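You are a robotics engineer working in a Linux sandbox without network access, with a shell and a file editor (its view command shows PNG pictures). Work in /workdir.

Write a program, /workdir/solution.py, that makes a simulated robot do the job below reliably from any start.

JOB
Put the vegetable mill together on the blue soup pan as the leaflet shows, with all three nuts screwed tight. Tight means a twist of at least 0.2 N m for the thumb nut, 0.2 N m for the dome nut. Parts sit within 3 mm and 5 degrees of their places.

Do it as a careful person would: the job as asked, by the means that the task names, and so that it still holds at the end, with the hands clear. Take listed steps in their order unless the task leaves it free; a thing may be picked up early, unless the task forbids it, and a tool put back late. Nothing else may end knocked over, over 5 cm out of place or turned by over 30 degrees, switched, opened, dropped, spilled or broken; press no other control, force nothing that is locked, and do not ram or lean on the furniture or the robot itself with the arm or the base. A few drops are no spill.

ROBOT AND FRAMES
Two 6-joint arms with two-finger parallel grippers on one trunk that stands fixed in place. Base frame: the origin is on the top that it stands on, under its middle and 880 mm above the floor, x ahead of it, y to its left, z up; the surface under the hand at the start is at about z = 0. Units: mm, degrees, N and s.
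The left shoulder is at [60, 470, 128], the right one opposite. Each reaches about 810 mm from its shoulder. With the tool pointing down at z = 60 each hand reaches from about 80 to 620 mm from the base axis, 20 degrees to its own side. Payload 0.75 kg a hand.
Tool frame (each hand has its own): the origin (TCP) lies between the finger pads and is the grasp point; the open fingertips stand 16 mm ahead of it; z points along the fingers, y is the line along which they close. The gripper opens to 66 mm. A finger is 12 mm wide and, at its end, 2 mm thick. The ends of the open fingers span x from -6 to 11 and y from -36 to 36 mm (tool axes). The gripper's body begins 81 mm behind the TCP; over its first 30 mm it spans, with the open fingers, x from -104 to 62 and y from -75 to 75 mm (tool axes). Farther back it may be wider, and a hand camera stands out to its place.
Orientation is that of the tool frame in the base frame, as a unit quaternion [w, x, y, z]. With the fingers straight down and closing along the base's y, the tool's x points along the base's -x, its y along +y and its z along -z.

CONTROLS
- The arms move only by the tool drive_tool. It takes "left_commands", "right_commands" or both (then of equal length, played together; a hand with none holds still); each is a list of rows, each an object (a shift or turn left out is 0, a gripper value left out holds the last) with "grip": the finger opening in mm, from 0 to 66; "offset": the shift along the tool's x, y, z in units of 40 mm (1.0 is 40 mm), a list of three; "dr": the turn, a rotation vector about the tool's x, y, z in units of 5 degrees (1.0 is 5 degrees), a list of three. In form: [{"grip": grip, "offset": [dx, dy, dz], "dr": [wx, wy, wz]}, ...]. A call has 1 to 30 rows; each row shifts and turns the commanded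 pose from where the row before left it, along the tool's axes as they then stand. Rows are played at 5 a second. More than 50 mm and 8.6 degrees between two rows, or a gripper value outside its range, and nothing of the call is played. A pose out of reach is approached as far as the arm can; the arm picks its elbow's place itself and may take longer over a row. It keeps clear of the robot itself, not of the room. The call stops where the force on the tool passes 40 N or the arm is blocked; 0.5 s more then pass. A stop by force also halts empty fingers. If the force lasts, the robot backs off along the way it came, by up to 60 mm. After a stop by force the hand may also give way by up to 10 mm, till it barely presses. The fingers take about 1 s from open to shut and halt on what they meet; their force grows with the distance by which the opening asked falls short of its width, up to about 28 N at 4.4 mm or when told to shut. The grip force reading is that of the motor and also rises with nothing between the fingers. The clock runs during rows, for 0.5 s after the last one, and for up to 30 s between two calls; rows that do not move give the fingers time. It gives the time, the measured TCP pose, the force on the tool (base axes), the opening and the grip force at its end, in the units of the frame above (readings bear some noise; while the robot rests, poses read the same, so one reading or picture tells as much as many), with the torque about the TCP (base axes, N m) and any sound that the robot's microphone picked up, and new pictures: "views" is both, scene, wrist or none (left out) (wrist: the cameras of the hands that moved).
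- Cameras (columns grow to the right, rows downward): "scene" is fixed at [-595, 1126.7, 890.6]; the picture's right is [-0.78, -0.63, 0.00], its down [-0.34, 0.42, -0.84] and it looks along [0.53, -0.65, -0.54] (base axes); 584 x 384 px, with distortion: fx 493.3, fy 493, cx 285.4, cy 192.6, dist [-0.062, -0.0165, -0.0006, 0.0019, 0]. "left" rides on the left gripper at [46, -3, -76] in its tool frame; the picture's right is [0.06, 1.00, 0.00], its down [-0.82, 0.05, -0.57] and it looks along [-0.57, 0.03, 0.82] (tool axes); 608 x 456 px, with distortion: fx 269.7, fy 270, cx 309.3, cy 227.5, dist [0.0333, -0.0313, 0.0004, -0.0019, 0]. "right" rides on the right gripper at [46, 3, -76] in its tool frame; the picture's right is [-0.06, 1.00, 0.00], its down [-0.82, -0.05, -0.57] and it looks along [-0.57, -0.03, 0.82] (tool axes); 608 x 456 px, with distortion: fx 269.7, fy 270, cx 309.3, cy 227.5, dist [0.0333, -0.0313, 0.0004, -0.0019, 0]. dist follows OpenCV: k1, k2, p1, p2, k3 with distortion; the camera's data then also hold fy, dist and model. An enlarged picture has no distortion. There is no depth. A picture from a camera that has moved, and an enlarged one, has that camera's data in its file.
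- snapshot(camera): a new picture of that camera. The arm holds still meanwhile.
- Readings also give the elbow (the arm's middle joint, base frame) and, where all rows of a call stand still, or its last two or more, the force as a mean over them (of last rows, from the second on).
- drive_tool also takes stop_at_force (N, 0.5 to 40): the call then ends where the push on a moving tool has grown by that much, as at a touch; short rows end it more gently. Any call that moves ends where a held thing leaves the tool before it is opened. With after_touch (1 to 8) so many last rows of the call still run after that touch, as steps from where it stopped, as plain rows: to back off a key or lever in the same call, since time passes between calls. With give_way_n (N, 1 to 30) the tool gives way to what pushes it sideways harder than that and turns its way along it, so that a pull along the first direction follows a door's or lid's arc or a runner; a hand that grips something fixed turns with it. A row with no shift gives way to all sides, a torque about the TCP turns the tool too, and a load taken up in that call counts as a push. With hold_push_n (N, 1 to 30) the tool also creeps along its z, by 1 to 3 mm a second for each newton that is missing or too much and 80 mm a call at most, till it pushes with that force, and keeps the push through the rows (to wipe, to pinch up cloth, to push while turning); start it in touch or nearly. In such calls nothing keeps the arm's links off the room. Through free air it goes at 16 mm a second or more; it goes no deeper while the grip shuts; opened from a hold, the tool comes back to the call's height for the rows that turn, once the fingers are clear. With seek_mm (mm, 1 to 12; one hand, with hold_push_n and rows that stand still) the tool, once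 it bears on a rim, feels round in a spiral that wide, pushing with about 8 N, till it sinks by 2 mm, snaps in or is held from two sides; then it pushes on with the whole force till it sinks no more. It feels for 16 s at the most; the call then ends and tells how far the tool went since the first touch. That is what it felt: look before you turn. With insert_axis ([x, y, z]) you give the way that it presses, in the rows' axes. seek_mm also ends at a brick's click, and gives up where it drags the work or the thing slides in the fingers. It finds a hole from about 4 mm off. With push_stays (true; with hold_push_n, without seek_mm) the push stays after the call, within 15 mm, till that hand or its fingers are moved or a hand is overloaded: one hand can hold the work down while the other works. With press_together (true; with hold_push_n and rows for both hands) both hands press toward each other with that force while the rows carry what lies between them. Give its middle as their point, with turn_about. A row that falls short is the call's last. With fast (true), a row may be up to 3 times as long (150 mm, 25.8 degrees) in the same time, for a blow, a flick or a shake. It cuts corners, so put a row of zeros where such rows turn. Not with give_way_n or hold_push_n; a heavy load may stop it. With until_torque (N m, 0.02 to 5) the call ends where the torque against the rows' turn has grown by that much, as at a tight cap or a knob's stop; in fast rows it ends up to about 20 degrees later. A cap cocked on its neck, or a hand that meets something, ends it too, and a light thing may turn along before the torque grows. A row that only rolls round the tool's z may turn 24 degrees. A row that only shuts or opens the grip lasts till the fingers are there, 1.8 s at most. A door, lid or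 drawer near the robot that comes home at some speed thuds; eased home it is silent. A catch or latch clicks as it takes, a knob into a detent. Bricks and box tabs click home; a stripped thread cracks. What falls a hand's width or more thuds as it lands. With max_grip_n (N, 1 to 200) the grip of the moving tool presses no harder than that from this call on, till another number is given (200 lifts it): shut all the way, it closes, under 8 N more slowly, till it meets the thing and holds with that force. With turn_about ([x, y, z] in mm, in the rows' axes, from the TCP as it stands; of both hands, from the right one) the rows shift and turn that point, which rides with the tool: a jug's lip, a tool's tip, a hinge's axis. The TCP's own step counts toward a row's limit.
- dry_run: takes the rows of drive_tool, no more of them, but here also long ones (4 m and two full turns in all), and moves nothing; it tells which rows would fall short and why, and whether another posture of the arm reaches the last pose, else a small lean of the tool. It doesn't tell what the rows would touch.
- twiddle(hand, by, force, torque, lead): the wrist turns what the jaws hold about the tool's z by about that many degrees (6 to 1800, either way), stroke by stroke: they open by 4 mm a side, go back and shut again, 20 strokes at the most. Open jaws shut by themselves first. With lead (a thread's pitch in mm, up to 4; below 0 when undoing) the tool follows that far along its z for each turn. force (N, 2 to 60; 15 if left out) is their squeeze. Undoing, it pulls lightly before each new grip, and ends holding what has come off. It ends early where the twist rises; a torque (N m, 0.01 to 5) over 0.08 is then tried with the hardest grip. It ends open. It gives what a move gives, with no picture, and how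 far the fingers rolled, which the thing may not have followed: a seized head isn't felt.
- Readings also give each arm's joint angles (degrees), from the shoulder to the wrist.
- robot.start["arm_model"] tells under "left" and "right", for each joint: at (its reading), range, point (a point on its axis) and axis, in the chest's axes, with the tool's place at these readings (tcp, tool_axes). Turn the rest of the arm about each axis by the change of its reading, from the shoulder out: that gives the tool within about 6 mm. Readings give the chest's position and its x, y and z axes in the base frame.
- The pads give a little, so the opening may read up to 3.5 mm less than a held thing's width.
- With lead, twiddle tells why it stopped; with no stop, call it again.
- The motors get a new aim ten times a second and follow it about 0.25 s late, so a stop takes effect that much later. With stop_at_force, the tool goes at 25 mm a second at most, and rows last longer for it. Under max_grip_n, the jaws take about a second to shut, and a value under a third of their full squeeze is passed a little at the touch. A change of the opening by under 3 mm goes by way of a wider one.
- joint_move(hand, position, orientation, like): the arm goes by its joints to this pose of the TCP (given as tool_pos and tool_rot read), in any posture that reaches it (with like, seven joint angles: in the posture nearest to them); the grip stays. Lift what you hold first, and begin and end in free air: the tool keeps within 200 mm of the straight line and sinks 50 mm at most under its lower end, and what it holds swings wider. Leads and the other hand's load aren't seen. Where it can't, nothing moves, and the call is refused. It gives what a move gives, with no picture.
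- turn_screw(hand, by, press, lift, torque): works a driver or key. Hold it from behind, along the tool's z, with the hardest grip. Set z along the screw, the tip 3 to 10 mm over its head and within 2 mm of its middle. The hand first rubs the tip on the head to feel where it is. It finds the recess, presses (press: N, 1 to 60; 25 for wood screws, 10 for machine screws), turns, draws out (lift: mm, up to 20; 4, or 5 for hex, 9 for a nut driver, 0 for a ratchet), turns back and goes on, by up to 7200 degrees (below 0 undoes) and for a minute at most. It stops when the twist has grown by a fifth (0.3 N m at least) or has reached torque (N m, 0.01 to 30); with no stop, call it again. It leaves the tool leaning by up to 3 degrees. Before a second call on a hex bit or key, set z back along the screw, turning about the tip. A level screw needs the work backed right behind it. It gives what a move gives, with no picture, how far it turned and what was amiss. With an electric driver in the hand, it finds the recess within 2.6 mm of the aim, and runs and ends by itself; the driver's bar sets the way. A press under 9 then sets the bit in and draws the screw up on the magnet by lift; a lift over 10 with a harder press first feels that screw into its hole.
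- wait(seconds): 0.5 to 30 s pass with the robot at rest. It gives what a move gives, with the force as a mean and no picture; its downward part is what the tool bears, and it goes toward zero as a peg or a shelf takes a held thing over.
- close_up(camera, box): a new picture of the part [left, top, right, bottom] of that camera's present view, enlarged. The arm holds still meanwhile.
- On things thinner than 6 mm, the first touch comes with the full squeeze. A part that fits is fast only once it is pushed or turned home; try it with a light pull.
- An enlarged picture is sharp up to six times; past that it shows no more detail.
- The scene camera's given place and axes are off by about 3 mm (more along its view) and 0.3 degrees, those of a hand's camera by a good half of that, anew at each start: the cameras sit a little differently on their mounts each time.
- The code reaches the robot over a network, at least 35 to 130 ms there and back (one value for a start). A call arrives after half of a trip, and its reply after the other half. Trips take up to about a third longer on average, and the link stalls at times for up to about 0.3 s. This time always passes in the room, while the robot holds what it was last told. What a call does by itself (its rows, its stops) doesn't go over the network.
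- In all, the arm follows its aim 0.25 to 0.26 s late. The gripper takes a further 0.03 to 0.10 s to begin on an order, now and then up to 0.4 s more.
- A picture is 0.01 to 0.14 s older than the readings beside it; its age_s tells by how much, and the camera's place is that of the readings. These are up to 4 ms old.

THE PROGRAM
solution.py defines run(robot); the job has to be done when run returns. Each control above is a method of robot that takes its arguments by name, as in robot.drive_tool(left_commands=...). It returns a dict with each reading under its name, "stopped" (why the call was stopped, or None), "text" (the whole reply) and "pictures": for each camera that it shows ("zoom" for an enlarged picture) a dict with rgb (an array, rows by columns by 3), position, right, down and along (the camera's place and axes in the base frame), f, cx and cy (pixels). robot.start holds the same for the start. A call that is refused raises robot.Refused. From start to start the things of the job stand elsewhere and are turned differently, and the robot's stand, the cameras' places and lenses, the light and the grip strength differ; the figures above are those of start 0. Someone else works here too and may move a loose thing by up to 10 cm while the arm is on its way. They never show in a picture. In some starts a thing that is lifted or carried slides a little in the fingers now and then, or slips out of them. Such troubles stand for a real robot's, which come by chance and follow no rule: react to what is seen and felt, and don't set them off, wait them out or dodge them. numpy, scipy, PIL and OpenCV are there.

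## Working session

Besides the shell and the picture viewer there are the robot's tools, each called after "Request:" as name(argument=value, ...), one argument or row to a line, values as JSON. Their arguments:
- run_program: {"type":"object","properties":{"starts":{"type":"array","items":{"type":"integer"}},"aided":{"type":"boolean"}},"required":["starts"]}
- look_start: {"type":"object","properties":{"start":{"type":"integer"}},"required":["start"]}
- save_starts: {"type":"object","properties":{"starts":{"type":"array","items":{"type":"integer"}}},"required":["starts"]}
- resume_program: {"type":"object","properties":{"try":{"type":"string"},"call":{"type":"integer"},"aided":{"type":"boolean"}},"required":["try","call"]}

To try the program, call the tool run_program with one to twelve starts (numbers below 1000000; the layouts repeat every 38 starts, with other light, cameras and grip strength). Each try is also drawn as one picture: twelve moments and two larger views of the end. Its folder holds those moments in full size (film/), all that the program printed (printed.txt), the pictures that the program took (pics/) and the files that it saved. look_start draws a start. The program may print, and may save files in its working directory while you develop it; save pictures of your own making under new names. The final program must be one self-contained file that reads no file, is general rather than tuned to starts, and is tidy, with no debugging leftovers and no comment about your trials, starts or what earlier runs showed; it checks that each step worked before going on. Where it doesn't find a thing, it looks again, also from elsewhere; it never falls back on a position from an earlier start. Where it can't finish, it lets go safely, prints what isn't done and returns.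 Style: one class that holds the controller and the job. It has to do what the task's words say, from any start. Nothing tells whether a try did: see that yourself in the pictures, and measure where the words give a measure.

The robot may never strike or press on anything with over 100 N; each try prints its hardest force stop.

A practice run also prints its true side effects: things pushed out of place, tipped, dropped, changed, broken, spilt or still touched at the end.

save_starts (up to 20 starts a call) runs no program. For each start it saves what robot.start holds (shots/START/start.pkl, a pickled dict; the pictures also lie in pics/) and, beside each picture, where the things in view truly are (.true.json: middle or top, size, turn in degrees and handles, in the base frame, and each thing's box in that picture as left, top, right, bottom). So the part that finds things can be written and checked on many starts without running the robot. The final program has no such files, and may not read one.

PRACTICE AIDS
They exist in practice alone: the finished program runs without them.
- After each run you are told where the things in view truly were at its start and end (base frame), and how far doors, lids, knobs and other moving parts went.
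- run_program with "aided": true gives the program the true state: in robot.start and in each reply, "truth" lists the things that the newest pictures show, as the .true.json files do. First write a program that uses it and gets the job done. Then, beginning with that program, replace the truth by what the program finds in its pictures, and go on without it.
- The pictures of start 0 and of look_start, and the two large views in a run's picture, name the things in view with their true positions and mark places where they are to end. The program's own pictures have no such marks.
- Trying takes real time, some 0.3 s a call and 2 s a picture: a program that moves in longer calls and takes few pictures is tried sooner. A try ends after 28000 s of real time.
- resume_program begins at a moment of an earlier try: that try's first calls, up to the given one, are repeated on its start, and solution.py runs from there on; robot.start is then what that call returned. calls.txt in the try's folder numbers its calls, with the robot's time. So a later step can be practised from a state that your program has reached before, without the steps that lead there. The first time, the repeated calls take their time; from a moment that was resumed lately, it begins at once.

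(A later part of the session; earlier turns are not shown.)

```bash
cd /workdir; cat src/c_vision* src/c2_parts*
```

```text
# ---------------------------------------------------------------- pictures

def camera_pose(picture):
    u, _, v = np.linalg.svd(np.array([picture['right'], picture['down'], picture['along']], float).T)
    return frame(picture['position'], u @ v)


def view_of(picture, hand, opening):
    """A picture with its lens, made ready for finding edges."""
    rgb = picture['rgb'].astype(np.float32)
    return SimpleNamespace(
        hand=hand, rgb=rgb, size=np.array(rgb.shape[1::-1]), smooth=cv2.GaussianBlur(np.sqrt(rgb + 12) * 22, (0, 0), .7),
        focal=np.array([picture['f'], picture.get('fy', picture['f'])]), centre=np.array([picture['cx'], picture['cy']]),
        lens=picture.get('dist', np.zeros(5)), fingers=fingers(opening), fields={}, colours=None, fits={})


def pixels(view, points):
    """Where points, given in the camera's axes, lie in the picture."""
    depth = np.maximum(points[..., 2], 1)
    x, y = points[..., 0] / depth, points[..., 1] / depth
    square, (k1, k2, p1, p2, k3) = np.minimum(x * x + y * y, 2.4), view.lens
    gain = 1 + square * (k1 + square * (k2 + square * k3))
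    return view.centre + view.focal * np.stack([x * gain + 2 * p1 * x * y + p2 * (square + 2 * x * x),
                                                y * gain + 2 * p2 * x * y + p1 * (square + 2 * y * y)], -1)


def in_picture(view, points):
    spots = pixels(view, points)
    return (points[..., 2] > 20) & (spots > 4).all(-1) & (spots < view.size - 5).all(-1)


def edge_field(view, blur):
    """The direction of the picture's edges, as a blurred field of doubled angles."""
    if blur not in view.fields:
        gx, gy = cv2.Sobel(view.smooth, -1, 1, 0, scale=1 / 8), cv2.Sobel(view.smooth, -1, 0, 1, scale=1 / 8)
        xx, yy, xy = (gx * gx).sum(2), (gy * gy).sum(2), (gx * gy).sum(2)
        view.fields[blur] = cv2.GaussianBlur(np.dstack([xx - yy, 2 * xy]) / (xx + yy + 100)[..., None], (0, 0), blur)
    return view.fields[blur]


def edges_across(view, spots, normals, reach, count=5):
    """Offsets and strengths (0 to 1) of the strongest edges along each normal."""
    offsets = np.arange(-reach - 2, reach + 2.1, .5)
    profile = 0
    for aside in (-1.5, 0, 1.5):
        grid = ((spots + aside * normals[:, ::-1] * [-1, 1])[:, None] + offsets[:, None] * normals[:, None]).astype('f4')
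        profile += cv2.remap(view.smooth, grid, None, cv2.INTER_CUBIC, borderMode=cv2.BORDER_REPLICATE) / 3
    slope = norm(profile[:, 2:] - profile[:, :-2], axis=2)
    a, b, c = slope[:, :-2], slope[:, 1:-1], slope[:, 2:]
    peaks = np.where((b > a) & (b >= c), b * b / (b * b + 64), 0)
    places = offsets[2:-2] + .25 * (a - c) / np.minimum(a - 2 * b + c, -1e-6)
    best = np.argsort(-peaks, 1)[:, :count]
    return np.take_along_axis(places, best, 1), np.take_along_axis(peaks, best, 1)


def fit_outline(view, pose, covariance, outline, rng):
    """Lay a thing's outline on the picture's edges, from its expected pose in the camera's axes.

    The search runs over steps in units of the prior: at random first, then by weighted least squares. It gives
    the share of the outline that lies on edges, and what the picture tells of the pose in information form."""
    values, vectors = np.linalg.eigh(covariance)
    unit = vectors * np.sqrt(np.maximum(values, 1e-12))

    def sampled(guess, most):
        there = pose @ step(unit @ guess)
        samples = outline(there)
        samples = samples[rng.permutation(len(samples))[:most]]
        if len(samples) < 10:
            return None
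        points, spots = samples[:, :3], pixels(view, carry(there, samples[:, :3]))
        flow = np.stack([(pixels(view, carry(there, points + .05 * axis)) - spots) / .05 for axis in np.eye(3)], -1)
        normals = np.einsum('nij,nj->ni', flow, samples[:, 3:])[:, ::-1] * [1, -1]
        normals /= norm(normals, axis=1, keepdims=True) + 1e-9
        turn, half = step(unit @ guess)[:3, :3], step(unit @ guess / 2)[:3, :3]
        flow = np.concatenate([flow @ turn.T, np.cross(points[:, None], flow) @ half.T], 2) @ unit
        return SimpleNamespace(spots=spots, normals=normals, across=np.einsum('ni,nij->nj', normals, flow),
                               slack=np.hypot(.6, .2 * view.focal[0] / carry(there, points)[:, 2]), guess=guess)

    def scatter(count, size):
        return rng.normal(size=(count, 6)) @ np.linalg.cholesky(inv(4 * np.eye(6) + 4 * motion / size ** 2)).T

    def climb(guesses, score, sizes):
        for size in sizes:
            best = guesses[np.argsort(.01 * (guesses ** 2).sum(1) - score(guesses, size))[:30]]
            guesses = np.vstack([best, best[rng.integers(0, 30, 450)] + scatter(450, 1.3 * size)])
        return guesses[0]

    def on_field(guesses, size):
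        spots = np.rint(s.spots + (guesses @ s.across.T)[..., None] * s.normals).astype(int).clip(0, view.size - 1)
        doubled = np.c_[s.normals[:, 0] ** 2 - s.normals[:, 1] ** 2, 2 * s.normals.prod(1)]
        return (edge_field(view, size)[spots[..., 1], spots[..., 0]] * doubled).sum(2).mean(1) * 2 * size

    def on_edges(guesses, size):
        grid = np.arange(-reach - 3, reach + 3.1, .25)
        table = (strengths[..., None] * np.exp(-((offsets[..., None] - grid) / size) ** 2 / 2)).max(1)
        cells = np.rint(((guesses - s.guess) @ s.across.T - grid[0]) * 4).astype(int).clip(0, len(grid) - 1)
        return table[np.arange(len(table)), cells].mean(1)

    if not (s := sampled(np.zeros(6), 220)):
        return None
    motion = 2 * s.across.T @ s.across / len(s.spots)
    width = np.sqrt(np.trace(motion))
    guesses = np.vstack([s.guess, 1.2 * rng.normal(size=(int(np.clip(200 * width, 1200, 5000)), 6))])
    if width > 4:
        sizes = [size for size in (8, 6, 6, 4, 4, 3, 3, 2, 2) if size < max(width / 1.5, 2.1)]
        if not (s := sampled(climb(guesses, on_field, sizes), 220)):
            return None
        guesses = np.vstack([s.guess, s.guess + scatter(1200, 6)])
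    reach = int(np.clip(2.5 * width, 4, 9) + s.slack.mean())
    offsets, strengths = edges_across(view, s.spots, s.normals, reach)
    if not (s := sampled(climb(guesses, on_edges, s.slack.mean() * np.array([2, 1.6, 1.3, 1, 1, 1])), 1000)):
        return None
    offsets, strengths = edges_across(view, s.spots, s.normals, int(3 * s.slack.mean() + 2), 4)
    guess = change = s.guess * 0
    for _ in range(8):
        guess = guess + 1.3 * change
        misses = offsets - (s.across @ guess)[:, None]
        hits = strengths * np.exp(-(misses / s.slack[:, None]) ** 2 / 2)
        weights = hits / (hits.sum(1, keepdims=True) + .15) / s.slack[:, None] ** 2 * min(2, 6 / np.sqrt(len(hits)))
        information, pull = (s.across.T * weights.sum(1)) @ s.across, s.across.T @ (weights * misses).sum(1)
        change = np.linalg.solve(information + np.eye(6), pull - s.guess - guess)
    guess, back = s.guess + guess, inv(unit)
    return SimpleNamespace(information=back.T @ information @ back, vector=back.T @ (pull + information @ guess),
                           quality=hits.max(1).mean(), count=len(hits), surprise=norm(guess), width=width)


def colour_maps(view, mask):
    """How far each pixel is of each colour, from -1 to 1, and 0 where the fingers hide the view."""
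    red, green, blue = np.log(cv2.GaussianBlur(view.rgb, (0, 0), 1) + 8).transpose(2, 0, 1)
    light = np.log(view.rgb.mean(2) + 8)
    grain = np.sqrt(cv2.GaussianBlur((light - cv2.GaussianBlur(light, (0, 0), 2)) ** 2, (0, 0), 2.5))
    cool = (.28 - red + blue) / .16
    brown = red - 1.3 * green
    wood = np.median(brown[(cool < 0) & (mask > 0)]) if ((cool < 0) & (mask > 0)).any() else 0
    maps = {'red': (red - green - .7 * (green - blue) - .2) / .15,
            'blue': cv2.dilate((blue - red - .04) / .16, np.ones((5, 5))),
            'grey': np.minimum(np.minimum(cool, (red - blue + .35) / .1), (green - 4.4) / .2),
            'black': np.minimum(cool + .5, (5.05 - red) / .25), 'brown': (brown - wood - .08) / .08,
            'brass': (green - blue - .5 * (red - green) - .42) / .15, 'dotted': (grain - .05) / .03}
    return {'any': mask, **{name: np.clip(values, -1, 1) * mask for name, values in maps.items()}}


def dots(xs, ys, z):
    return np.array([(x, y, z) for x in np.atleast_1d(xs) for y in np.atleast_1d(ys)], float)


def circle(radius, z, count=16, **more):
    return ring(radius, z, count, **more)[:, :3]


def looks(turns, agrees, *cues, period=360, size=20, rest=(.5, .5)):
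    """How a thing is told by colour. Each cue names a colour, points that have it and points that do not; the
    worst cue has to reach agrees. rest says by how much (mm, degrees) it may be off lying flat on what bears it."""
    return SimpleNamespace(yaws=np.arange(turns) * period / turns, agrees=agrees, cues=cues, period=period, size=size,
                           rest=rest)


def blade(radius, z, count=16):
    return circle(radius, z, count, span=(-95, -355), rise=20)


LOOKS = {
    'disc': looks(1, .6, ('grey', circle(53, 3), circle(68, 3)), ('dotted', circle(36, 3), ()), size=55, rest=(3, 3)),
    'pan': looks(30, .45, ('blue', circle(85, 85, 24), circle(70, 85)), ('grey', circle(72, 85), circle(102, 85)),
                 *[('blue', dots(s * 109, (-14, 0, 14), 69), dots(s * 105, (-38, 38), 69)) for s in BOTH],
                 period=180, size=85, rest=(.2, .15)),
    'bowl': looks(60, .45, ('grey', circle(89, 64), np.vstack([circle(108, 70, 6, span=(a, a + 140)) for a in (20, 200)])),
                  ('grey', dots((-116, 116), (-7, 7), 74), dots((-116, 116), (-25, 25), 74)),
                  ('red', dots(0, (-175, -160, -145, -130, -120), 72), dots((-24, 24), (-170, -130), 72)), size=95),
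    'bar': looks(45, .5, ('red', dots(range(-90, 91, 20), 0, 8), dots(range(-90, 91, 30), (-22, 22), 8)),
                 *[('red', dots(s * 116, (-6, 6), 8), dots(s * 132, (-6, 6), 8)) for s in BOTH],
                 period=180, size=60, rest=(10, 2)),
    'board': looks(45, .25, *[('brown', *(dots(range(-120, 121, 30), s * y, 9) for y in (116, 137))) for s in BOTH],
                   ('brown', *(dots((-x, x), range(-110, 111, 44), 9) for x in (128, 149))),
                   period=180, size=125, rest=(.3, .2)),
    'paddle': looks(36, .45, ('grey', blade(48, 4), blade(65, 4)), ('dotted', (), blade(36, 4, 8)),
                    ('grey', np.r_[dots(-10, (-30, -45), 4), dots((30, 45), 10, 24)], circle(40, 12, 4, span=(-70, -20))),
                    size=50, rest=(3, 5)),
    'leaflet': looks(72, .45, *[('grey', inside @ PAGE.T, outside @ PAGE.T) for inside, outside in (
        (dots(range(-198, 0, 22), 14, 0), dots(range(-198, 0, 22), -14, 0)),
        (dots(-199, range(15, 200, 30), 0), dots(-226, range(15, 200, 30), 0)),
        (dots(-199, (15, 30), 0), dots(-226, (5, 20), 0)),
        (dots(range(-180, 0, 40), (70, 140), 0), dots(range(-180, 0, 40), -45, 0)))], size=60, rest=(1, .5)),
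    'crank': looks(36, .7, ('grey', dots((10, 20, 30, 40), (-4, 4), 10), dots((0, 15, 30, 45), (-20, 20), 8)),
                   ('grey', dots((-8, 48), (-4, 4), 10), np.r_[dots(-22, (-4, 4), 8), dots(KNOB, 0, 30), dots(KNOB, 0, 46)]),
                   size=25, rest=(1, 2)),
    'dome': looks(1, .75, ('red', circle(6, 18, 6), ()), ('red', (), circle(23, 10, 12))),
    'spring': looks(1, .65, ('brass', np.vstack([circle(4, z, 4) for z in (12, 22, 32)]), circle(24, 20, 12))),
    'nut 1': looks(1, .8, ('black', circle(8, 15, 6), ()), ('black', (), circle(22, 10, 12))),
}
LOOKS['nut 2'] = LOOKS['nut 1']


def proposals(view, eye, look, height):
    """The poses, standing at that height, at which the picture's colours suit the look best."""
    cell = 3 if look.size < 80 else 5
    half, rim = 460 // cell, 2 + int(max(norm(p[:2]) for cue in look.cues for p in (*cue[1], *cue[2])) / cell)
    axis = np.arange(-half - rim, half + rim + 1) * cell
    ground = np.stack(np.meshgrid(axis + eye[0, 3], axis + eye[1, 3], [0.], indexing='ij'), -1)[:, :, 0]
    levels, layers = {}, {}

    def layer(colour, z):
        if z not in levels:
            points = carry(inv(eye), ground + [0, 0, z])
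            near = (points[..., 2] > 20) & (norm(points, axis=2) < min(680, 1.9 * (eye[2, 3] - z)))
            levels[z] = np.where(near[..., None], pixels(view, points), -9).astype('f4')
        if (colour, z) not in layers:
            layers[colour, z] = cv2.remap(view.colours[colour], levels[z], None, cv2.INTER_LINEAR)
        return layers[colour, z]

    def mean(colour, points, yaw):
        total = np.zeros((2 * half + 1,) * 2, 'f4')
        for x, y, z in carry(upright(yaw=yaw), points):
            i, j = rim + round(x / cell), rim + round(y / cell)
            total += layer(colour, height + 6 * round(z / 6))[i:i + 2 * half + 1, j:j + 2 * half + 1]
        return total / len(points)

    found = []
    for yaw in look.yaws:
        cues = np.array([np.mean([sign * mean(colour, points, yaw) for sign, points in zip(BOTH, sets) if len(points)], 0)
                         for colour, *sets in look.cues])
        score = cv2.GaussianBlur((cues.min(0) + cues.mean(0)) / 2, (0, 0), .7)
        for i, j in np.argwhere((score == cv2.dilate(score, np.ones((9, 9)))) & (cues.min(0) > .12) & (score > .2)):
            found.append((score[i, j], *ground[rim + i, rim + j, :2], yaw))
    kept = []
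    for score, x, y, yaw in sorted(found, reverse=True):
        if all(np.hypot(x - u, y - v) > look.size or abs(wrapped(yaw - w, look.period)) > 50 for _, u, v, w in kept):
            kept.append((score, x, y, yaw))
    return [(score, upright(x, y, height, yaw)) for score, x, y, yaw in kept[:20]]


# ---------------------------------------------------------------- the leaflet's steps, grasps and surroundings

def pinches(height, x=0, yaws=range(0, 360, 15), cost=0):
    """Grasps with the fingertips at this point of a part, from above or leaning, each with its cost."""
    return [(cost + abs(lean) / 20, frame((x, 0, height + abs(lean) / 9), rz(rad(yaw)) @ ry(rad(lean))) @ backed(DOWN, 9))
            for yaw in yaws for lean in (0, 15, -15, 30, -30)]


def on_wall(radius, z, slope, costs):
    """Grasps of a round wall of that slope; costs tells where around it."""
    return [(cost, upright(yaw=angle) @ frame((radius, 0, z), ry(rad(slope)) @ rz(side * np.pi / 2)) @ DOWN)
            for angle, cost in costs.items() for side in BOTH]


def plumb(hand, point, roll):
    """The tool pointing down at a point, with its last joint at that angle."""
    return upright(*point, deg(np.arctan2(*(point - SHOULDER[hand])[1::-1])) - roll) @ DOWN


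def part(on, height, grasps, width, opening, entry, period=15, rest=0, places=(0,), play=(3, 5, 5), firm=(1.5, 2)):
    """A step of the leaflet. The part's seats lie on another part, at that height and every period degrees round.
    It begins to engage at entry above them and slides down to rest; play (mm, tilt, yaw) is how far off it may sit,
    and firm (mm, tilt) how well the seat fixes its height and tilt."""
    return SimpleNamespace(on=on, seats=[upright(x, 0, height, yaw) for x in places for yaw in range(0, 360, period)],
                           grasps=grasps, width=width, opening=opening, entry=entry, rest=rest, firm=firm,
                           play=(*play[:2], max(play[2], 8 * (period == 15))))


BOWL_SIDES = {-65: 0, -115: 0, -45: 2, -135: 2, 90: 4, 70: 5, 110: 5, 45: 7, 135: 7}
PARTS = {
    'bowl': part('pan', 73, on_wall(86.4, 52.8, 30.4, BOWL_SIDES), 2.5, 30, 14, period=180, play=(4, 3, 4), firm=(.15, .1)),
    'disc': part('bowl', 3, pinches(12), 21, 40, 10, play=(3, 3, 0), firm=(.2, .2)),
    'paddle': part('disc', 5, pinches(61), 10, 36, 14, firm=(.3, 2)),
    'spring': part('paddle', 25, pinches(28), 18, 40, 75, play=(4, 8, 0)),
    'bar': part('bowl', 74, pinches(8.5, yaws=(0, 180)), 25, 46, 34, period=180, firm=(.4, .3)),
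    **{name: part('bowl', 82, pinches(12.5), 25, 44, 12, rest=7, places=(STUD, -STUD), play=(3, 12, 0)) for name in NUTS},
    'crank': part('paddle', 77.5, pinches(10, 17, (0, 180)) + pinches(33, KNOB, cost=8), 20.5, 42, 23, period=360, play=(3, 11, 15)),
    'dome': part('paddle', 88.5, pinches(12.5), 25, 44, 12, rest=7, play=(3, 12, 0)),
}
BESIDE_HUB = pinches(8.5, 50, (0, 180)) + pinches(8.5, -50, (0, 180))
# The tool reaching in from the side, with a finger on either side of the crank's knob; from the paddle's foot.
STRADDLES = [((skew / 15) ** 2 + (12 - dip) / 8,
              frame((KNOB, 0, 110), rz(rad(180 + skew)) @ ry(rad(dip - 90))) @ backed(DOWN, 3) @ upright(yaw=180))
             for skew in (0, 12, -12, 24, -24) for dip in (12, 4)]
STROKE = 160

# Things to keep clear of: the robot's own mast and arm bases and, from the board's middle, the room that is left
# to the appliances behind it and at the counter's end.
ROBOT = np.vstack([circle(48, z) for z in (10, 35, 60)] + [circle(30, z, 10) for z in (85, 110)]
                  + [circle(20, z, 8, x=-.33 * (z - 85)) for z in range(130, 560, 25)]
                  + [circle(100, z, 24) + (*shoulder[:2], 0) for shoulder in SHOULDER.values() for z in (10, 60)])
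APPLIANCES = np.vstack([dots(185, range(-500, 800, 25), z) for z in (20, 50, 80, 110)]
                       + [dots((215, 255), range(-20, 190, 20), z) for z in (140, 170, 200, 225)]
                       + [dots(range(-20, 140, 25), 835, z) for z in range(60, 340, 30)])
ALL_WAYS = np.array([way / norm(way) for way in np.array(list(np.ndindex(3, 3, 3))) - 1. if way.any()])


def within_reach(hand, tool):
    wrist = to_wrist(hand, tool)
    return frame(wrist * (min(1, 603 / norm(wrist)) - 1)) @ tool


def clearance(hand, tool, blocks, cloud, keen=1):
    """The room between an arm and a cloud of points. Room at the fingers counts keen times."""
    near = carry(inv(tool), cloud[norm(cloud - tool[:3, 3], axis=1) < 330])
    rooms = [(near @ block[:, :3].T - block[:, 3]).max(1).min(initial=99) * (keen if i < 2 else 1)
             for i, block in enumerate(blocks)]
    elbow, high = elbow_at(hand, inverse(hand, tool)), cloud[cloud[:, 2] > 100]
    for end, radius in ((backed(tool, HAND_LENGTH)[:3, 3], 36), (SHOULDER[hand], 45)):
        along = np.clip((high - elbow) @ (end - elbow) / norm(end - elbow) ** 2, 0, 1)
        rooms.append(norm(high - elbow - np.outer(along, end - elbow), axis=1).min() - radius)
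    return min(rooms)


def way_round(start, finish, free, draw):
    """A chain of postures from start to finish, found by growing trees of free ways from both toward drawn ones."""
    def grow(tree, target):
        way = min(tree, key=lambda way: norm((way[-1] - target) * LEVERS))
        tree.append(way + list(takewhile(free, through([way[-1], target], 20)))[-1:])
        return tree[-1]

    trees = [[start]], [[finish]]
    for turn in range(400):
        one = grow(trees[turn % 2], draw())
        other = grow(trees[1 - turn % 2], one[-1])
        if np.allclose(one[-1], other[-1]):
            rest, chain = through((one + other[::-1])[::1 - 2 * (turn % 2)], 40), [start]
            while rest:
                far = next((i for i in range(len(rest) - 1, 0, -1) if all(map(free, through([chain[-1], rest[i]], 20)))), 0)
                chain, rest = chain + [rest[far]], rest[far + 1:]
            return chain
    return None


def cheapest(options):
    return min(options, key=lambda option: option[0])
```

```bash
cd /workdir; cat src/d_control* src/e_looking*
```

```text
# ---------------------------------------------------------------- the robot

# An arm's unknown errors: joint zeros, the place and tilt of its base, sag under its weight, play that changes
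# as it moves, and the place and tilt of its camera.
PLAY = rad([.08, .1, .1, .15, .15, .15])
ARM_ERRORS = np.r_[[.04] * 6, [6] * 3, [.004] * 3, [.008] * 4, PLAY, [1.7] * 3, [.003] * 3]
USUAL_SAG = rad([0, .15, .5, .2])
FITS, FITS_WELL = .45, .6


class Mill:
    """The controller and the job. Whatever goes wrong in a step raises RuntimeError, and the step is tried anew."""

    def __init__(self, robot):
        self.robot, self.rng = robot, np.random.default_rng(0)
        self.things, self.last_seen, self.done, self.setbacks, self.pan_home = {}, {}, [], 0, None
        sizes = {**{hand: len(ARM_ERRORS) for hand in SHOULDER}, **{name: 6 for name in SHAPES}}
        self.slots = dict(zip(sizes, np.split(np.arange(sum(sizes.values())), np.cumsum(list(sizes.values())))))
        self.state = np.zeros(sum(sizes.values()))
        self.covariance = np.zeros((len(self.state),) * 2)
        self.arms = {}
        for hand in SHOULDER:
            tool, slots, picture = read_pose(robot.start, hand), self.slots[hand], robot.start['pictures'][hand]
            self.arms[hand] = SimpleNamespace(
                command=tool, joints=inverse(hand, tool), lag=np.zeros(6), in_step=True, parked=False, post=None,
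                way_out=0, wide=66, views=0, view=view_of(picture, hand, 66), mount=inv(tool) @ camera_pose(picture))
            self.state[slots[12:16]], self.covariance[slots, slots] = USUAL_SAG, ARM_ERRORS ** 2
        self.take_readings(robot.start)

    # ------------------------------------------------------------ driving the soft joints

    def call(self, control, **arguments):
        try:
            reply = getattr(self.robot, control)(**arguments)
        except self.robot.Refused as refusal:
            raise RuntimeError(f'{control} was refused') from refusal
        if 'left_tool_pos' in reply:
            self.take_readings(reply)
        return reply

    def take_readings(self, reply):
        for hand, arm in self.arms.items():
            tool = read_pose(reply, hand)
            self.note_joints(hand, inverse(hand, tool))
            force, torque = np.array(reply[hand + '_contact_force']), np.array(reply[hand + '_torque'])
            wrench = np.r_[force / 1000, torque - np.cross(tool[:3, 2] * HAND_LENGTH, force / 1000)]
            arm.felt_lag = np.clip(-jacobian(hand, arm.joints).T @ wrench / JOINT_STIFFNESS, -JOINT_STICTION, JOINT_STICTION)
            arm.opening, arm.twist = reply[hand + '_opening'], -torque @ tool[:3, 2]

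    def drive(self, hand, rows, **options):
        """Play rows. Tells whether the stop that was asked for came; any other stop is a trouble."""
        arm = self.arms[hand]
        for first in range(0, len(rows), 30):
            reply = self.call('drive_tool', **{hand + '_commands': rows[first:first + 30]}, **options)
            if reply['stopped'] or 'out of reach' in reply['text']:
                arm.command, arm.lag, arm.in_step = forward(hand, arm.joints), arm.felt_lag, False
                if 'torque grew' in str(reply['stopped']):
                    return True
                raise RuntimeError(reply['stopped'] or f'the {hand} hand fell short')
        return False

    def command(self, hand, path, **options):
        """Lead the commanded pose through these postures, keeping book of how far each joint trails it."""
        arm, rows = self.arms[hand], []
        last, lag, before = inverse(hand, arm.command), arm.lag, arm.joints
        sag = last - before - lag
        for joints in np.clip(path, JOINT_MIN, JOINT_MAX):
            whole = gap(arm.command, forward(hand, joints))
            count = int(np.ceil(max(1e-6, norm(whole[:3]) / 44, deg(norm(whole[3:])) / 7.5)))
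            for posture in np.linspace(last, joints, count + 1)[1:]:
                change, arm.command = gap(arm.command, forward(hand, posture)), forward(hand, posture)
                rows.append({'offset': (change[:3] / 40).tolist(), 'dr': (deg(change[3:]) / 5).tolist()})
            lag, last = np.clip(lag + joints - last, -JOINT_STICTION, JOINT_STICTION), joints
        self.drive(hand, rows, **options)
        stuck = np.clip(last - sag - arm.joints, -JOINT_STICTION, JOINT_STICTION)
        arm.lag = np.where(np.abs(arm.joints - before) > rad(.3), lag, stuck)

    def follow(self, hand, path, **options):
        """Make the joints themselves pass these postures: the command runs ahead of them by sag and stiction."""
        arm, commands = self.arms[hand], []
        lag, aim = arm.lag, arm.joints
        sag = inverse(hand, arm.command) - aim - lag
        for joints in path:
            way = np.sign(joints - aim) * (np.abs(joints - aim) > rad(.04))
            lag = np.where(way, way * np.maximum(lag * way, .85 * JOINT_STICTION), lag)
            aim = np.where(way, joints, aim)
            commands.append(aim + sag + lag)
        arm.parked = False
        self.command(hand, commands, **options)

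    def glide(self, hand, tool, pace=12, **options):
        """Go straight to a true pose of the tool."""
        start = forward(hand, self.arms[hand].joints)
        change = gap(start, within_reach(hand, self.reading_for(hand, tool)))
        count = int(max(1, np.ceil(norm(change[:3]) / pace), np.ceil(deg(norm(change[3:])) / 4)))
        path = [inverse(hand, start @ step(change * share)) for share in np.linspace(0, 1, count + 1)[1:]]
        if np.abs(np.diff([self.arms[hand].joints, *path], axis=0)).max() > 1:
            raise RuntimeError(f'the {hand} wrist would flip')
        self.follow(hand, path, **options)

    def settle(self, hand, tool, within=.7):
        for _ in range(4):
            now = self.tool(hand)
            miss = now[:3, 3] - tool[:3, 3]
            if norm(miss[:2]) < within and abs(miss[2]) < 1.5 * within and deg(norm(gap(now, tool)[3:])) < .8 * within:
                break
            self.glide(hand, tool)

    def keep_post(self, hand):
        """Bring a waiting hand back if it has crept away, and take the pull off its joints."""
        arm = self.arms[hand]
        if arm.post is not None:
            if norm(gap(self.tool(hand), arm.post)[:3]) > 3:
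                self.glide(hand, arm.post)
            self.command(hand, [inverse(hand, arm.command) - arm.lag])

    def nudge(self, hand, shift):
        """Shift the command alone: in touch, this presses or eases."""
        joints = inverse(hand, self.arms[hand].command)
        self.command(hand, [joints + np.linalg.solve(jacobian(hand, joints), np.r_[shift, 0, 0, 0])])

    def roll(self, hand, angle, pace=22, rest=0, **options):
        """Turn the last joint alone by that many degrees; clockwise, seen from the wrist, above 0."""
        arm, count = self.arms[hand], max(1, int(np.ceil(abs(angle) / pace)))
        arm.command = arm.command @ upright(yaw=angle)
        return self.drive(hand, [{'dr': [0, 0, float(angle / count / 5)]}] * count + [{}] * rest, **options)

    def wrist_angle(self, hand):
        return deg(inverse(hand, self.arms[hand].command)[5])

    def grip(self, hand, opening):
        self.drive(hand, [{'grip': opening}, {}])

    def bring_in_step(self, hand):
        """After a stop the commanded pose is known only roughly; a move by the joints sets it anew."""
        arm = self.arms[hand]
        if not arm.in_step:
            turn = np.roll(Rotation.from_matrix(arm.command[:3, :3]).as_quat(), 1)
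            self.call('joint_move', hand=hand, position=arm.command[:3, 3].tolist(), orientation=turn.tolist())
            arm.lag, arm.in_step = arm.felt_lag, True

    # ------------------------------------------------------------ where everything is

    def note_joints(self, hand, joints):
        """A moving arm forgets its play, and a resting one creeps on toward its command."""
        arm, slots = self.arms[hand], self.slots[hand][16:22]
        way = np.abs(joints - arm.joints).sum()
        kept = np.exp(-way / .6 - min(.08, 8 * way))
        self.state[slots] *= kept
        self.covariance[slots] *= kept
        self.covariance[:, slots] *= kept
        self.covariance[slots, slots] += (1 - kept ** 2) * PLAY ** 2
        arm.lag = np.clip(arm.lag + arm.joints - joints, -JOINT_STICTION, JOINT_STICTION)
        arm.joints, arm.levers = joints, jacobian(hand, joints)[2, 1:5]

    def tool(self, hand, joints=None, state=None):
        """The true pose of the tool at a reading of the joints."""
        arm, errors = self.arms[hand], (self.state if state is None else state)[self.slots[hand]]
        levers = arm.levers if joints is None else jacobian(hand, joints)[2, 1:5]
        joints = (arm.joints if joints is None else joints) + errors[:6] + errors[16:22]
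        joints[1:5] -= errors[12:16] * levers / [500, 300, 200, 200]
        return frame(SHOULDER[hand]) @ step(errors[6:12]) @ frame(-SHOULDER[hand]) @ forward(hand, joints)

    def reading_for(self, hand, tool):
        reading = tool
        for _ in range(5):
            reading = reading @ inv(self.tool(hand, inverse(hand, reading))) @ tool
        return reading

    def eye(self, hand, state=None):
        state = self.state if state is None else state
        return self.tool(hand, state=state) @ self.arms[hand].mount @ step(state[self.slots[hand][22:]])

    def pose(self, name, state=None):
        state = self.state if state is None else state
        if name is None:
            return np.eye(4)
        if name in SHOULDER:
            return self.tool(name, state=state)
        thing = self.things[name]
        return self.pose(thing.on, state) @ thing.pose @ step(state[self.slots[name]])

    def pose_in(self, base, name):
        return inv(self.pose(base)) @ self.pose(name)

    def bearers(self, name):
        """The thing, what it rides on, and so on."""
        return [] if name is None else [name] if name in SHOULDER else [name] + self.bearers(self.things[name].on)

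    def holder(self, name):
        return self.things[name].on if name in self.things and self.things[name].on in SHOULDER else None

    def put(self, name, on, pose, doubt):
        """Enter a thing anew, at this pose in the base frame, as riding on a part, on a hand or on nothing."""
        slots = self.slots[name]
        self.things[name] = SimpleNamespace(on=on, pose=inv(self.pose(on)) @ pose)
        self.state[slots] = self.covariance[slots] = self.covariance[:, slots] = 0
        self.loosen(name, doubt)

    def loosen(self, name, doubt):
        self.covariance[self.slots[name], self.slots[name]] += doubt ** 2

    def moved(self, name, change):
        """Note that a thing was moved by this change, given in the base frame."""
        thing = self.things[name]
        base = self.pose(thing.on)
        self.things[name] = SimpleNamespace(on=thing.on, pose=inv(base) @ change @ base @ thing.pose)

    def turned(self, name, angle, doubt, lead=0):
        """Note that a part was turned clockwise by about that angle."""
        pose = self.pose(name)
        self.moved(name, pose @ upright(z=-lead * angle / 360, yaw=-angle) @ inv(pose))
        self.loosen(name, spread(.3, .5, .5, doubt))

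    def forget(self, name):
        self.last_seen[name] = self.pose(name)[:3, 3]
        del self.things[name]

    def beliefs(self):
        return self.state.copy(), self.covariance.copy(), dict(self.things)

    def believe(self, beliefs):
        self.state, self.covariance, self.things = map(copy.copy, beliefs)

    def sighting(self, hand, name):
        """The thing's pose in the camera's axes, and how that changes with the filter's state."""
        def seen(state):
            return inv(self.eye(hand, state)) @ self.pose(name, state)
        pose, slopes = seen(self.state), np.zeros((6, len(self.state)))
        for slot in np.unique(np.concatenate([self.slots[each] for each in self.bearers(name) + [hand]])):
            change = inv(pose) @ seen(self.state + 1e-5 * (np.arange(len(self.state)) == slot))
            slopes[:, slot] = 1e5 * np.r_[change[:3, 3], change[2, 1], change[0, 2], change[1, 0]]
        return pose, slopes

    def learn(self, slopes, information, vector):
        shared = self.covariance @ slopes.T
        gain = shared @ inv(np.eye(6) + information @ slopes @ shared)
        self.state = self.state + gain @ vector
        covariance = self.covariance - gain @ information @ shared.T
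        self.covariance = (covariance + covariance.T) / 2

    # ------------------------------------------------------------ looking

    def picture(self, hand, at=None, times=3):
        """A view of that hand's camera; with a point, an enlarged one around it."""
        arm = self.arms[hand]
        if at is None:
            picture = self.call('snapshot', camera=hand)['pictures'][hand]
        else:
            half = arm.view.size / 2 / times
            middle = np.clip(pixels(arm.view, carry(inv(self.eye(hand)), at)), half, arm.view.size - half)
            corners = np.r_[middle - half, middle + half].astype(int).tolist()
            picture = self.call('close_up', camera=hand, box=corners)['pictures']['zoom']
        self.note_joints(hand, inverse(hand, camera_pose(picture) @ inv(arm.mount)))
        view = view_of(picture, hand, arm.opening)
        if at is None:
            arm.view = view
        return view

    def outline(self, view, name):
        """A function that gives the visible part of a thing's outline for its pose in the camera's axes."""
        hand, model = view.hand, SHAPES.get(name, view.fingers)
        others = [(inv(self.pose(other)) @ self.eye(hand) if hand in self.bearers(other) else None,
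                   self.pose_in(other, name), SHAPES.get(other, view.fingers))
                  for other in [*self.things, hand] if other != name]

        def visible(pose):
            eye = inv(pose)[:3, 3]
            samples = np.vstack([model.edges] + [flanks(eye, *tube) for tube in model.tubes])
            samples = samples[in_picture(view, carry(pose, samples[:, :3]))]
            if name != hand:
                samples = samples[~hidden(samples[:, :3], eye, model)]
            for camera, relative, other in others:
                relative = relative if camera is None else camera @ pose
                samples = samples[~hidden(carry(relative, samples[:, :3]), carry(relative, eye), other)]
            return samples
        return visible

    def in_sight(self, view, name):
        return len(self.outline(view, name)(inv(self.eye(view.hand)) @ self.pose(name)))

    def fit(self, view, name, least=10):
        """Fit a thing's outline and learn from it if it fits. Gives the share of the outline that does."""
        scatter = np.diag(spread(.12, .12, .05, .1) ** 2)
        before = self.beliefs()
        for last in (False, True):
            pose, slopes = self.sighting(view.hand, name)
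            fit = fit_outline(view, pose, slopes @ self.covariance @ slopes.T + scatter, self.outline(view, name), self.rng)
            quality = fit.quality if fit and fit.count >= least and fit.surprise < 5 else 0
            if quality < FITS:
                self.believe(before)
                break
            final = last or fit.width < 6
            share = inv(np.eye(6) + fit.information @ scatter) * (1 if final else .02)
            self.learn(slopes, share @ fit.information, share @ fit.vector)
            if final:
                break
        view.fits[name] = quality
        return quality

    def track(self, view, name):
        """Fit a thing that may have shifted, ever more loosely until it fits well."""
        before, best = self.beliefs(), (0, 0, None)
        for slack in (0, 1, 3):
            self.loosen(name, slack * spread(2, 1.5, 2, 3))
            quality = self.fit(view, name)
            best = max(best, (quality - .04 * slack, quality, self.beliefs()), key=lambda entry: entry[0])
            self.believe(before)
            if quality >= FITS_WELL:
                break
        if best[1] >= FITS:
            self.believe(best[2])
        view.fits[name] = best[1]
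        return best[1] >= FITS

    def find_turn(self, view):
        """See how the paddle and its crank have turned."""
        before, best = self.beliefs(), (2 * FITS, self.beliefs())
        for angle in range(0, 360, 15):
            self.turned('paddle', angle, 8)
            self.loosen('crank', spread(.5, .5, 3, 1))
            quality = self.fit(view, 'crank', 25) + self.fit(view, 'paddle')
            best = max(best, (quality, self.beliefs()), key=lambda option: option[0])
            self.believe(before)
            if angle == 0 and quality > 2.3 * FITS_WELL:
                break
        self.believe(best[1])

    def look(self, hand, *names, closely=None):
        """Take a picture and learn from all that it shows. Gives those of the named things that it does not show."""
        view = self.picture(hand)
        if 'crank' in names and 'crank' in self.done:
            self.find_turn(view)
        counts = {name: self.in_sight(view, name) for name in self.things if name in names or name not in self.covered()}
        found = {}
        for name in sorted(counts, key=lambda name: -counts[name] * (1 if name in names else 2)):
            if name in names:
                found[name] = self.track(view, name)
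            elif counts[name] >= 25:
                self.fit(view, name, 25)
        for name, count in counts.items():
            if self.is_loose(name) and view.fits.get(name, 1) < FITS and count > len(SHAPES[name].edges) / 3:
                found[name] = self.spot(view, name)
        if closely is not None:
            view = self.picture(hand, closely, 2.2)
            for name in names:
                found[name] = self.track(view, name) or found.get(name)
        return [name for name in names if not found.get(name) and counts[name] >= 20]

    def is_loose(self, name):
        return self.things[name].on is None and all(thing.on != name for thing in self.things.values())

    def covered(self):
        return [name for name, cover in (('disc', 'paddle'), ('spring', 'bar')) if cover in self.done]

    def in_colour(self, view):
        if view.colours is None:
            view.colours = colour_maps(view, self.clear_of_fingers(view))
        return view

    def agreement(self, view, name):
        """How well the colours suit a thing where it is thought to be: its worst cue, from -1 to 1."""
        eye, colours, cues = self.eye(view.hand), self.in_colour(view).colours, []
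        for colour, *sets in LOOKS[name].cues:
            means = []
            for sign, points in ((sign, carry(self.pose(name), each)) for sign, each in zip(BOTH, sets) if len(each)):
                shown = in_picture(view, carry(inv(eye), points)) & ~self.screened(points, eye[:3, 3], [name, 'board'])
                columns, rows = np.rint(pixels(view, carry(inv(eye), points[shown]))).astype(int).T
                weight = colours['any'][rows, columns].sum()
                means.append(sign * colours[colour][rows, columns].sum() / max(weight, .6 * len(points)))
            cues.append(np.mean(means))
        return min(cues)

    def clear_of_fingers(self, view):
        """The picture's mask: 1 where the fingers leave the view free."""
        rows, columns = np.mgrid[0:view.size[1]:4, 0:view.size[0]:4]
        matrix = np.r_[np.c_[np.diag(view.focal), view.centre], [[0, 0, 1]]]
        rays = cv2.undistortPoints(np.c_[columns.ravel(), rows.ravel()].astype('f4')[:, None], matrix, np.array(view.lens))
        mount = self.arms[view.hand].mount
        free = ~hidden(carry(mount, 200 * np.c_[rays[:, 0], np.ones(rows.size)]), mount[:3, 3], view.fingers)
        return cv2.resize(cv2.erode(free.reshape(rows.shape).astype('f4'), np.ones((3, 3))), tuple(view.size))

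    def screened(self, points, eye, but=()):
        """Which points other things hide from the eye."""
        result = np.zeros(len(points), bool)
        for name in self.things:
            if name not in but:
                inward = inv(self.pose(name))
                result |= hidden(carry(inward, points), carry(inward, eye), SHAPES[name])
        return result

    def footing(self, point):
        """The height of what bears a thing at this point, and the doubt about that."""
        if 'board' not in self.things:
            return 4.5, 5
        outside = (np.abs(carry(inv(self.pose('board')), point)[:2]) - [137.5, 125]).max()
        return (4.5, 5) if abs(outside) < 12 else (0, 0) if outside > 0 else (9, 0)

    def on_counter(self, points):
        """Which points lie in the work area, between the counter's edge and the appliances behind the board."""
        back = self.pose('board')[0, 3] + 145 if 'board' in self.things else 520
        return (points[..., 0] > -50) & (points[..., 0] < back) & (np.abs(points[..., 1] - 170) < 640)

    def spot(self, view, name, height=None):
        """Search a view for a thing by its colours and prove it by its outline."""
        hand, look, eye = view.hand, LOOKS[name], self.eye(view.hand)
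        middle = np.array([0, 0, SHAPES[name].cloud[:, 2].mean() * (name != 'leaflet')])
        floor = height if height is not None else 0 if look.size >= 60 and name != 'bar' else 5
        twins = [self.pose(other)[:3, 3] for other in self.things if other != name and LOOKS[other] is look]
        options = [(score, pose) for score, pose in proposals(self.in_colour(view), eye, look, floor)
                   if self.on_counter(pose[:3, 3])
                   and all(norm(pose[:2, 3] - point[:2]) > 20 for point in twins)
                   and (look.size >= 60 or not self.screened(carry(pose, [middle + (0, 0, 4)]), eye[:3, 3], [name])[0])]
        before, best, close_up = self.beliefs(), (0, None), None
        for score, pose in options[:3]:
            if look.size < 30 and close_up is None:
                close_up = self.picture(hand, carry(pose, middle + (30 * (name == 'crank'), 0, 0)), 3 + (name != 'crank'))
            self.anchor(hand, name, pose, middle, floor == 5)
            quality = self.fit(close_up or view, name, 25 if name == 'leaflet' else len(SHAPES[name].edges) / 3.5)
            agreement = self.agreement(view, name)
            if quality >= .5 and agreement + quality - FITS_WELL >= look.agrees and quality + agreement / 3 > best[0]:
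                best = quality + agreement / 3, self.beliefs()
            elif quality >= FITS_WELL:
                self.last_seen[name] = pose[:3, 3]
            self.believe(before)
        if best[1]:
            self.believe(best[1])
            view.fits[name] = best[0]
        return best[1] is not None

    def anchor(self, hand, name, pose, middle, stand):
        """Tie a thing to the line of sight on which it was spotted. It is entered anew if it was not expected there."""
        look, eye = LOOKS[name], self.eye(hand)[:3, 3]
        height, doubt = self.footing(pose[:3, 3]) if stand else (pose[2, 3], 0)
        sight = carry(pose, middle) - eye
        pose = frame(sight * (height - pose[2, 3]) / sight[2]) @ pose
        for anew in (name not in self.things, True):
            if anew:
                self.put(name, self.things[name].on if name in self.things else None, pose,
                         spread(60, np.hypot(look.rest[0], doubt), look.rest[1], 30 if len(look.yaws) > 1 else 8))
            known = self.pose(name)
            yaw = wrapped(yaw_of(pose) - yaw_of(known), look.period) if len(look.yaws) > 1 else 0
            across = np.eye(3) - np.outer(sight, sight) / (sight @ sight)
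            lever = np.c_[known[:3, :3], known[:3, :3] @ np.cross(np.eye(3), middle).T]
            information = lever.T @ across @ lever / (2.5 + look.size / 25) ** 2
            information[5, 5] += (len(look.yaws) > 1) / rad(look.period / len(look.yaws) / 2 + 2) ** 2
            miss = np.r_[(pose[:3, 3] - known[:3, 3]) @ known[:3, :3], 0, 0, rad(yaw)]
            slopes = self.sighting(hand, name)[1]
            doubts = slopes @ self.covariance @ slopes.T
            if anew or miss @ information @ inv(np.eye(6) + doubts @ information) @ miss < 16:
                return self.learn(slopes, information, information @ miss)

    def vague(self, hand, name):
        """Whether the camera knows too little of where to expect a thing to trust its outline alone."""
        slopes = self.sighting(hand, name)[1][:3]
        return np.trace(slopes @ self.covariance @ slopes.T) > 15 ** 2

    def survey(self, hand, wanted):
        """Take a picture, tie the arm to the known things in it, then spot the wanted ones."""
        arm, view = self.arms[hand], self.picture(hand)
        for name in [name for name in LOOKS if name in self.things and name not in self.covered()]:
            if not self.holder(name) and self.in_sight(view, name) >= 25:
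                vague = self.vague(hand, name)
                if (vague or self.fit(view, name, 25) < FITS) and self.is_loose(name) and not (vague and name in NUTS):
                    self.spot(view, name)
        for name in [name for name in LOOKS if name in wanted and name not in self.things]:
            if name == 'board' and not arm.views and max(view.fits.values(), default=0) < FITS:
                continue
            if name not in NUTS or not any(self.vague(hand, nut) for nut in NUTS if nut in self.things):
                self.spot(view, name)
        arm.views += max(view.fits.values(), default=0) >= FITS_WELL
```

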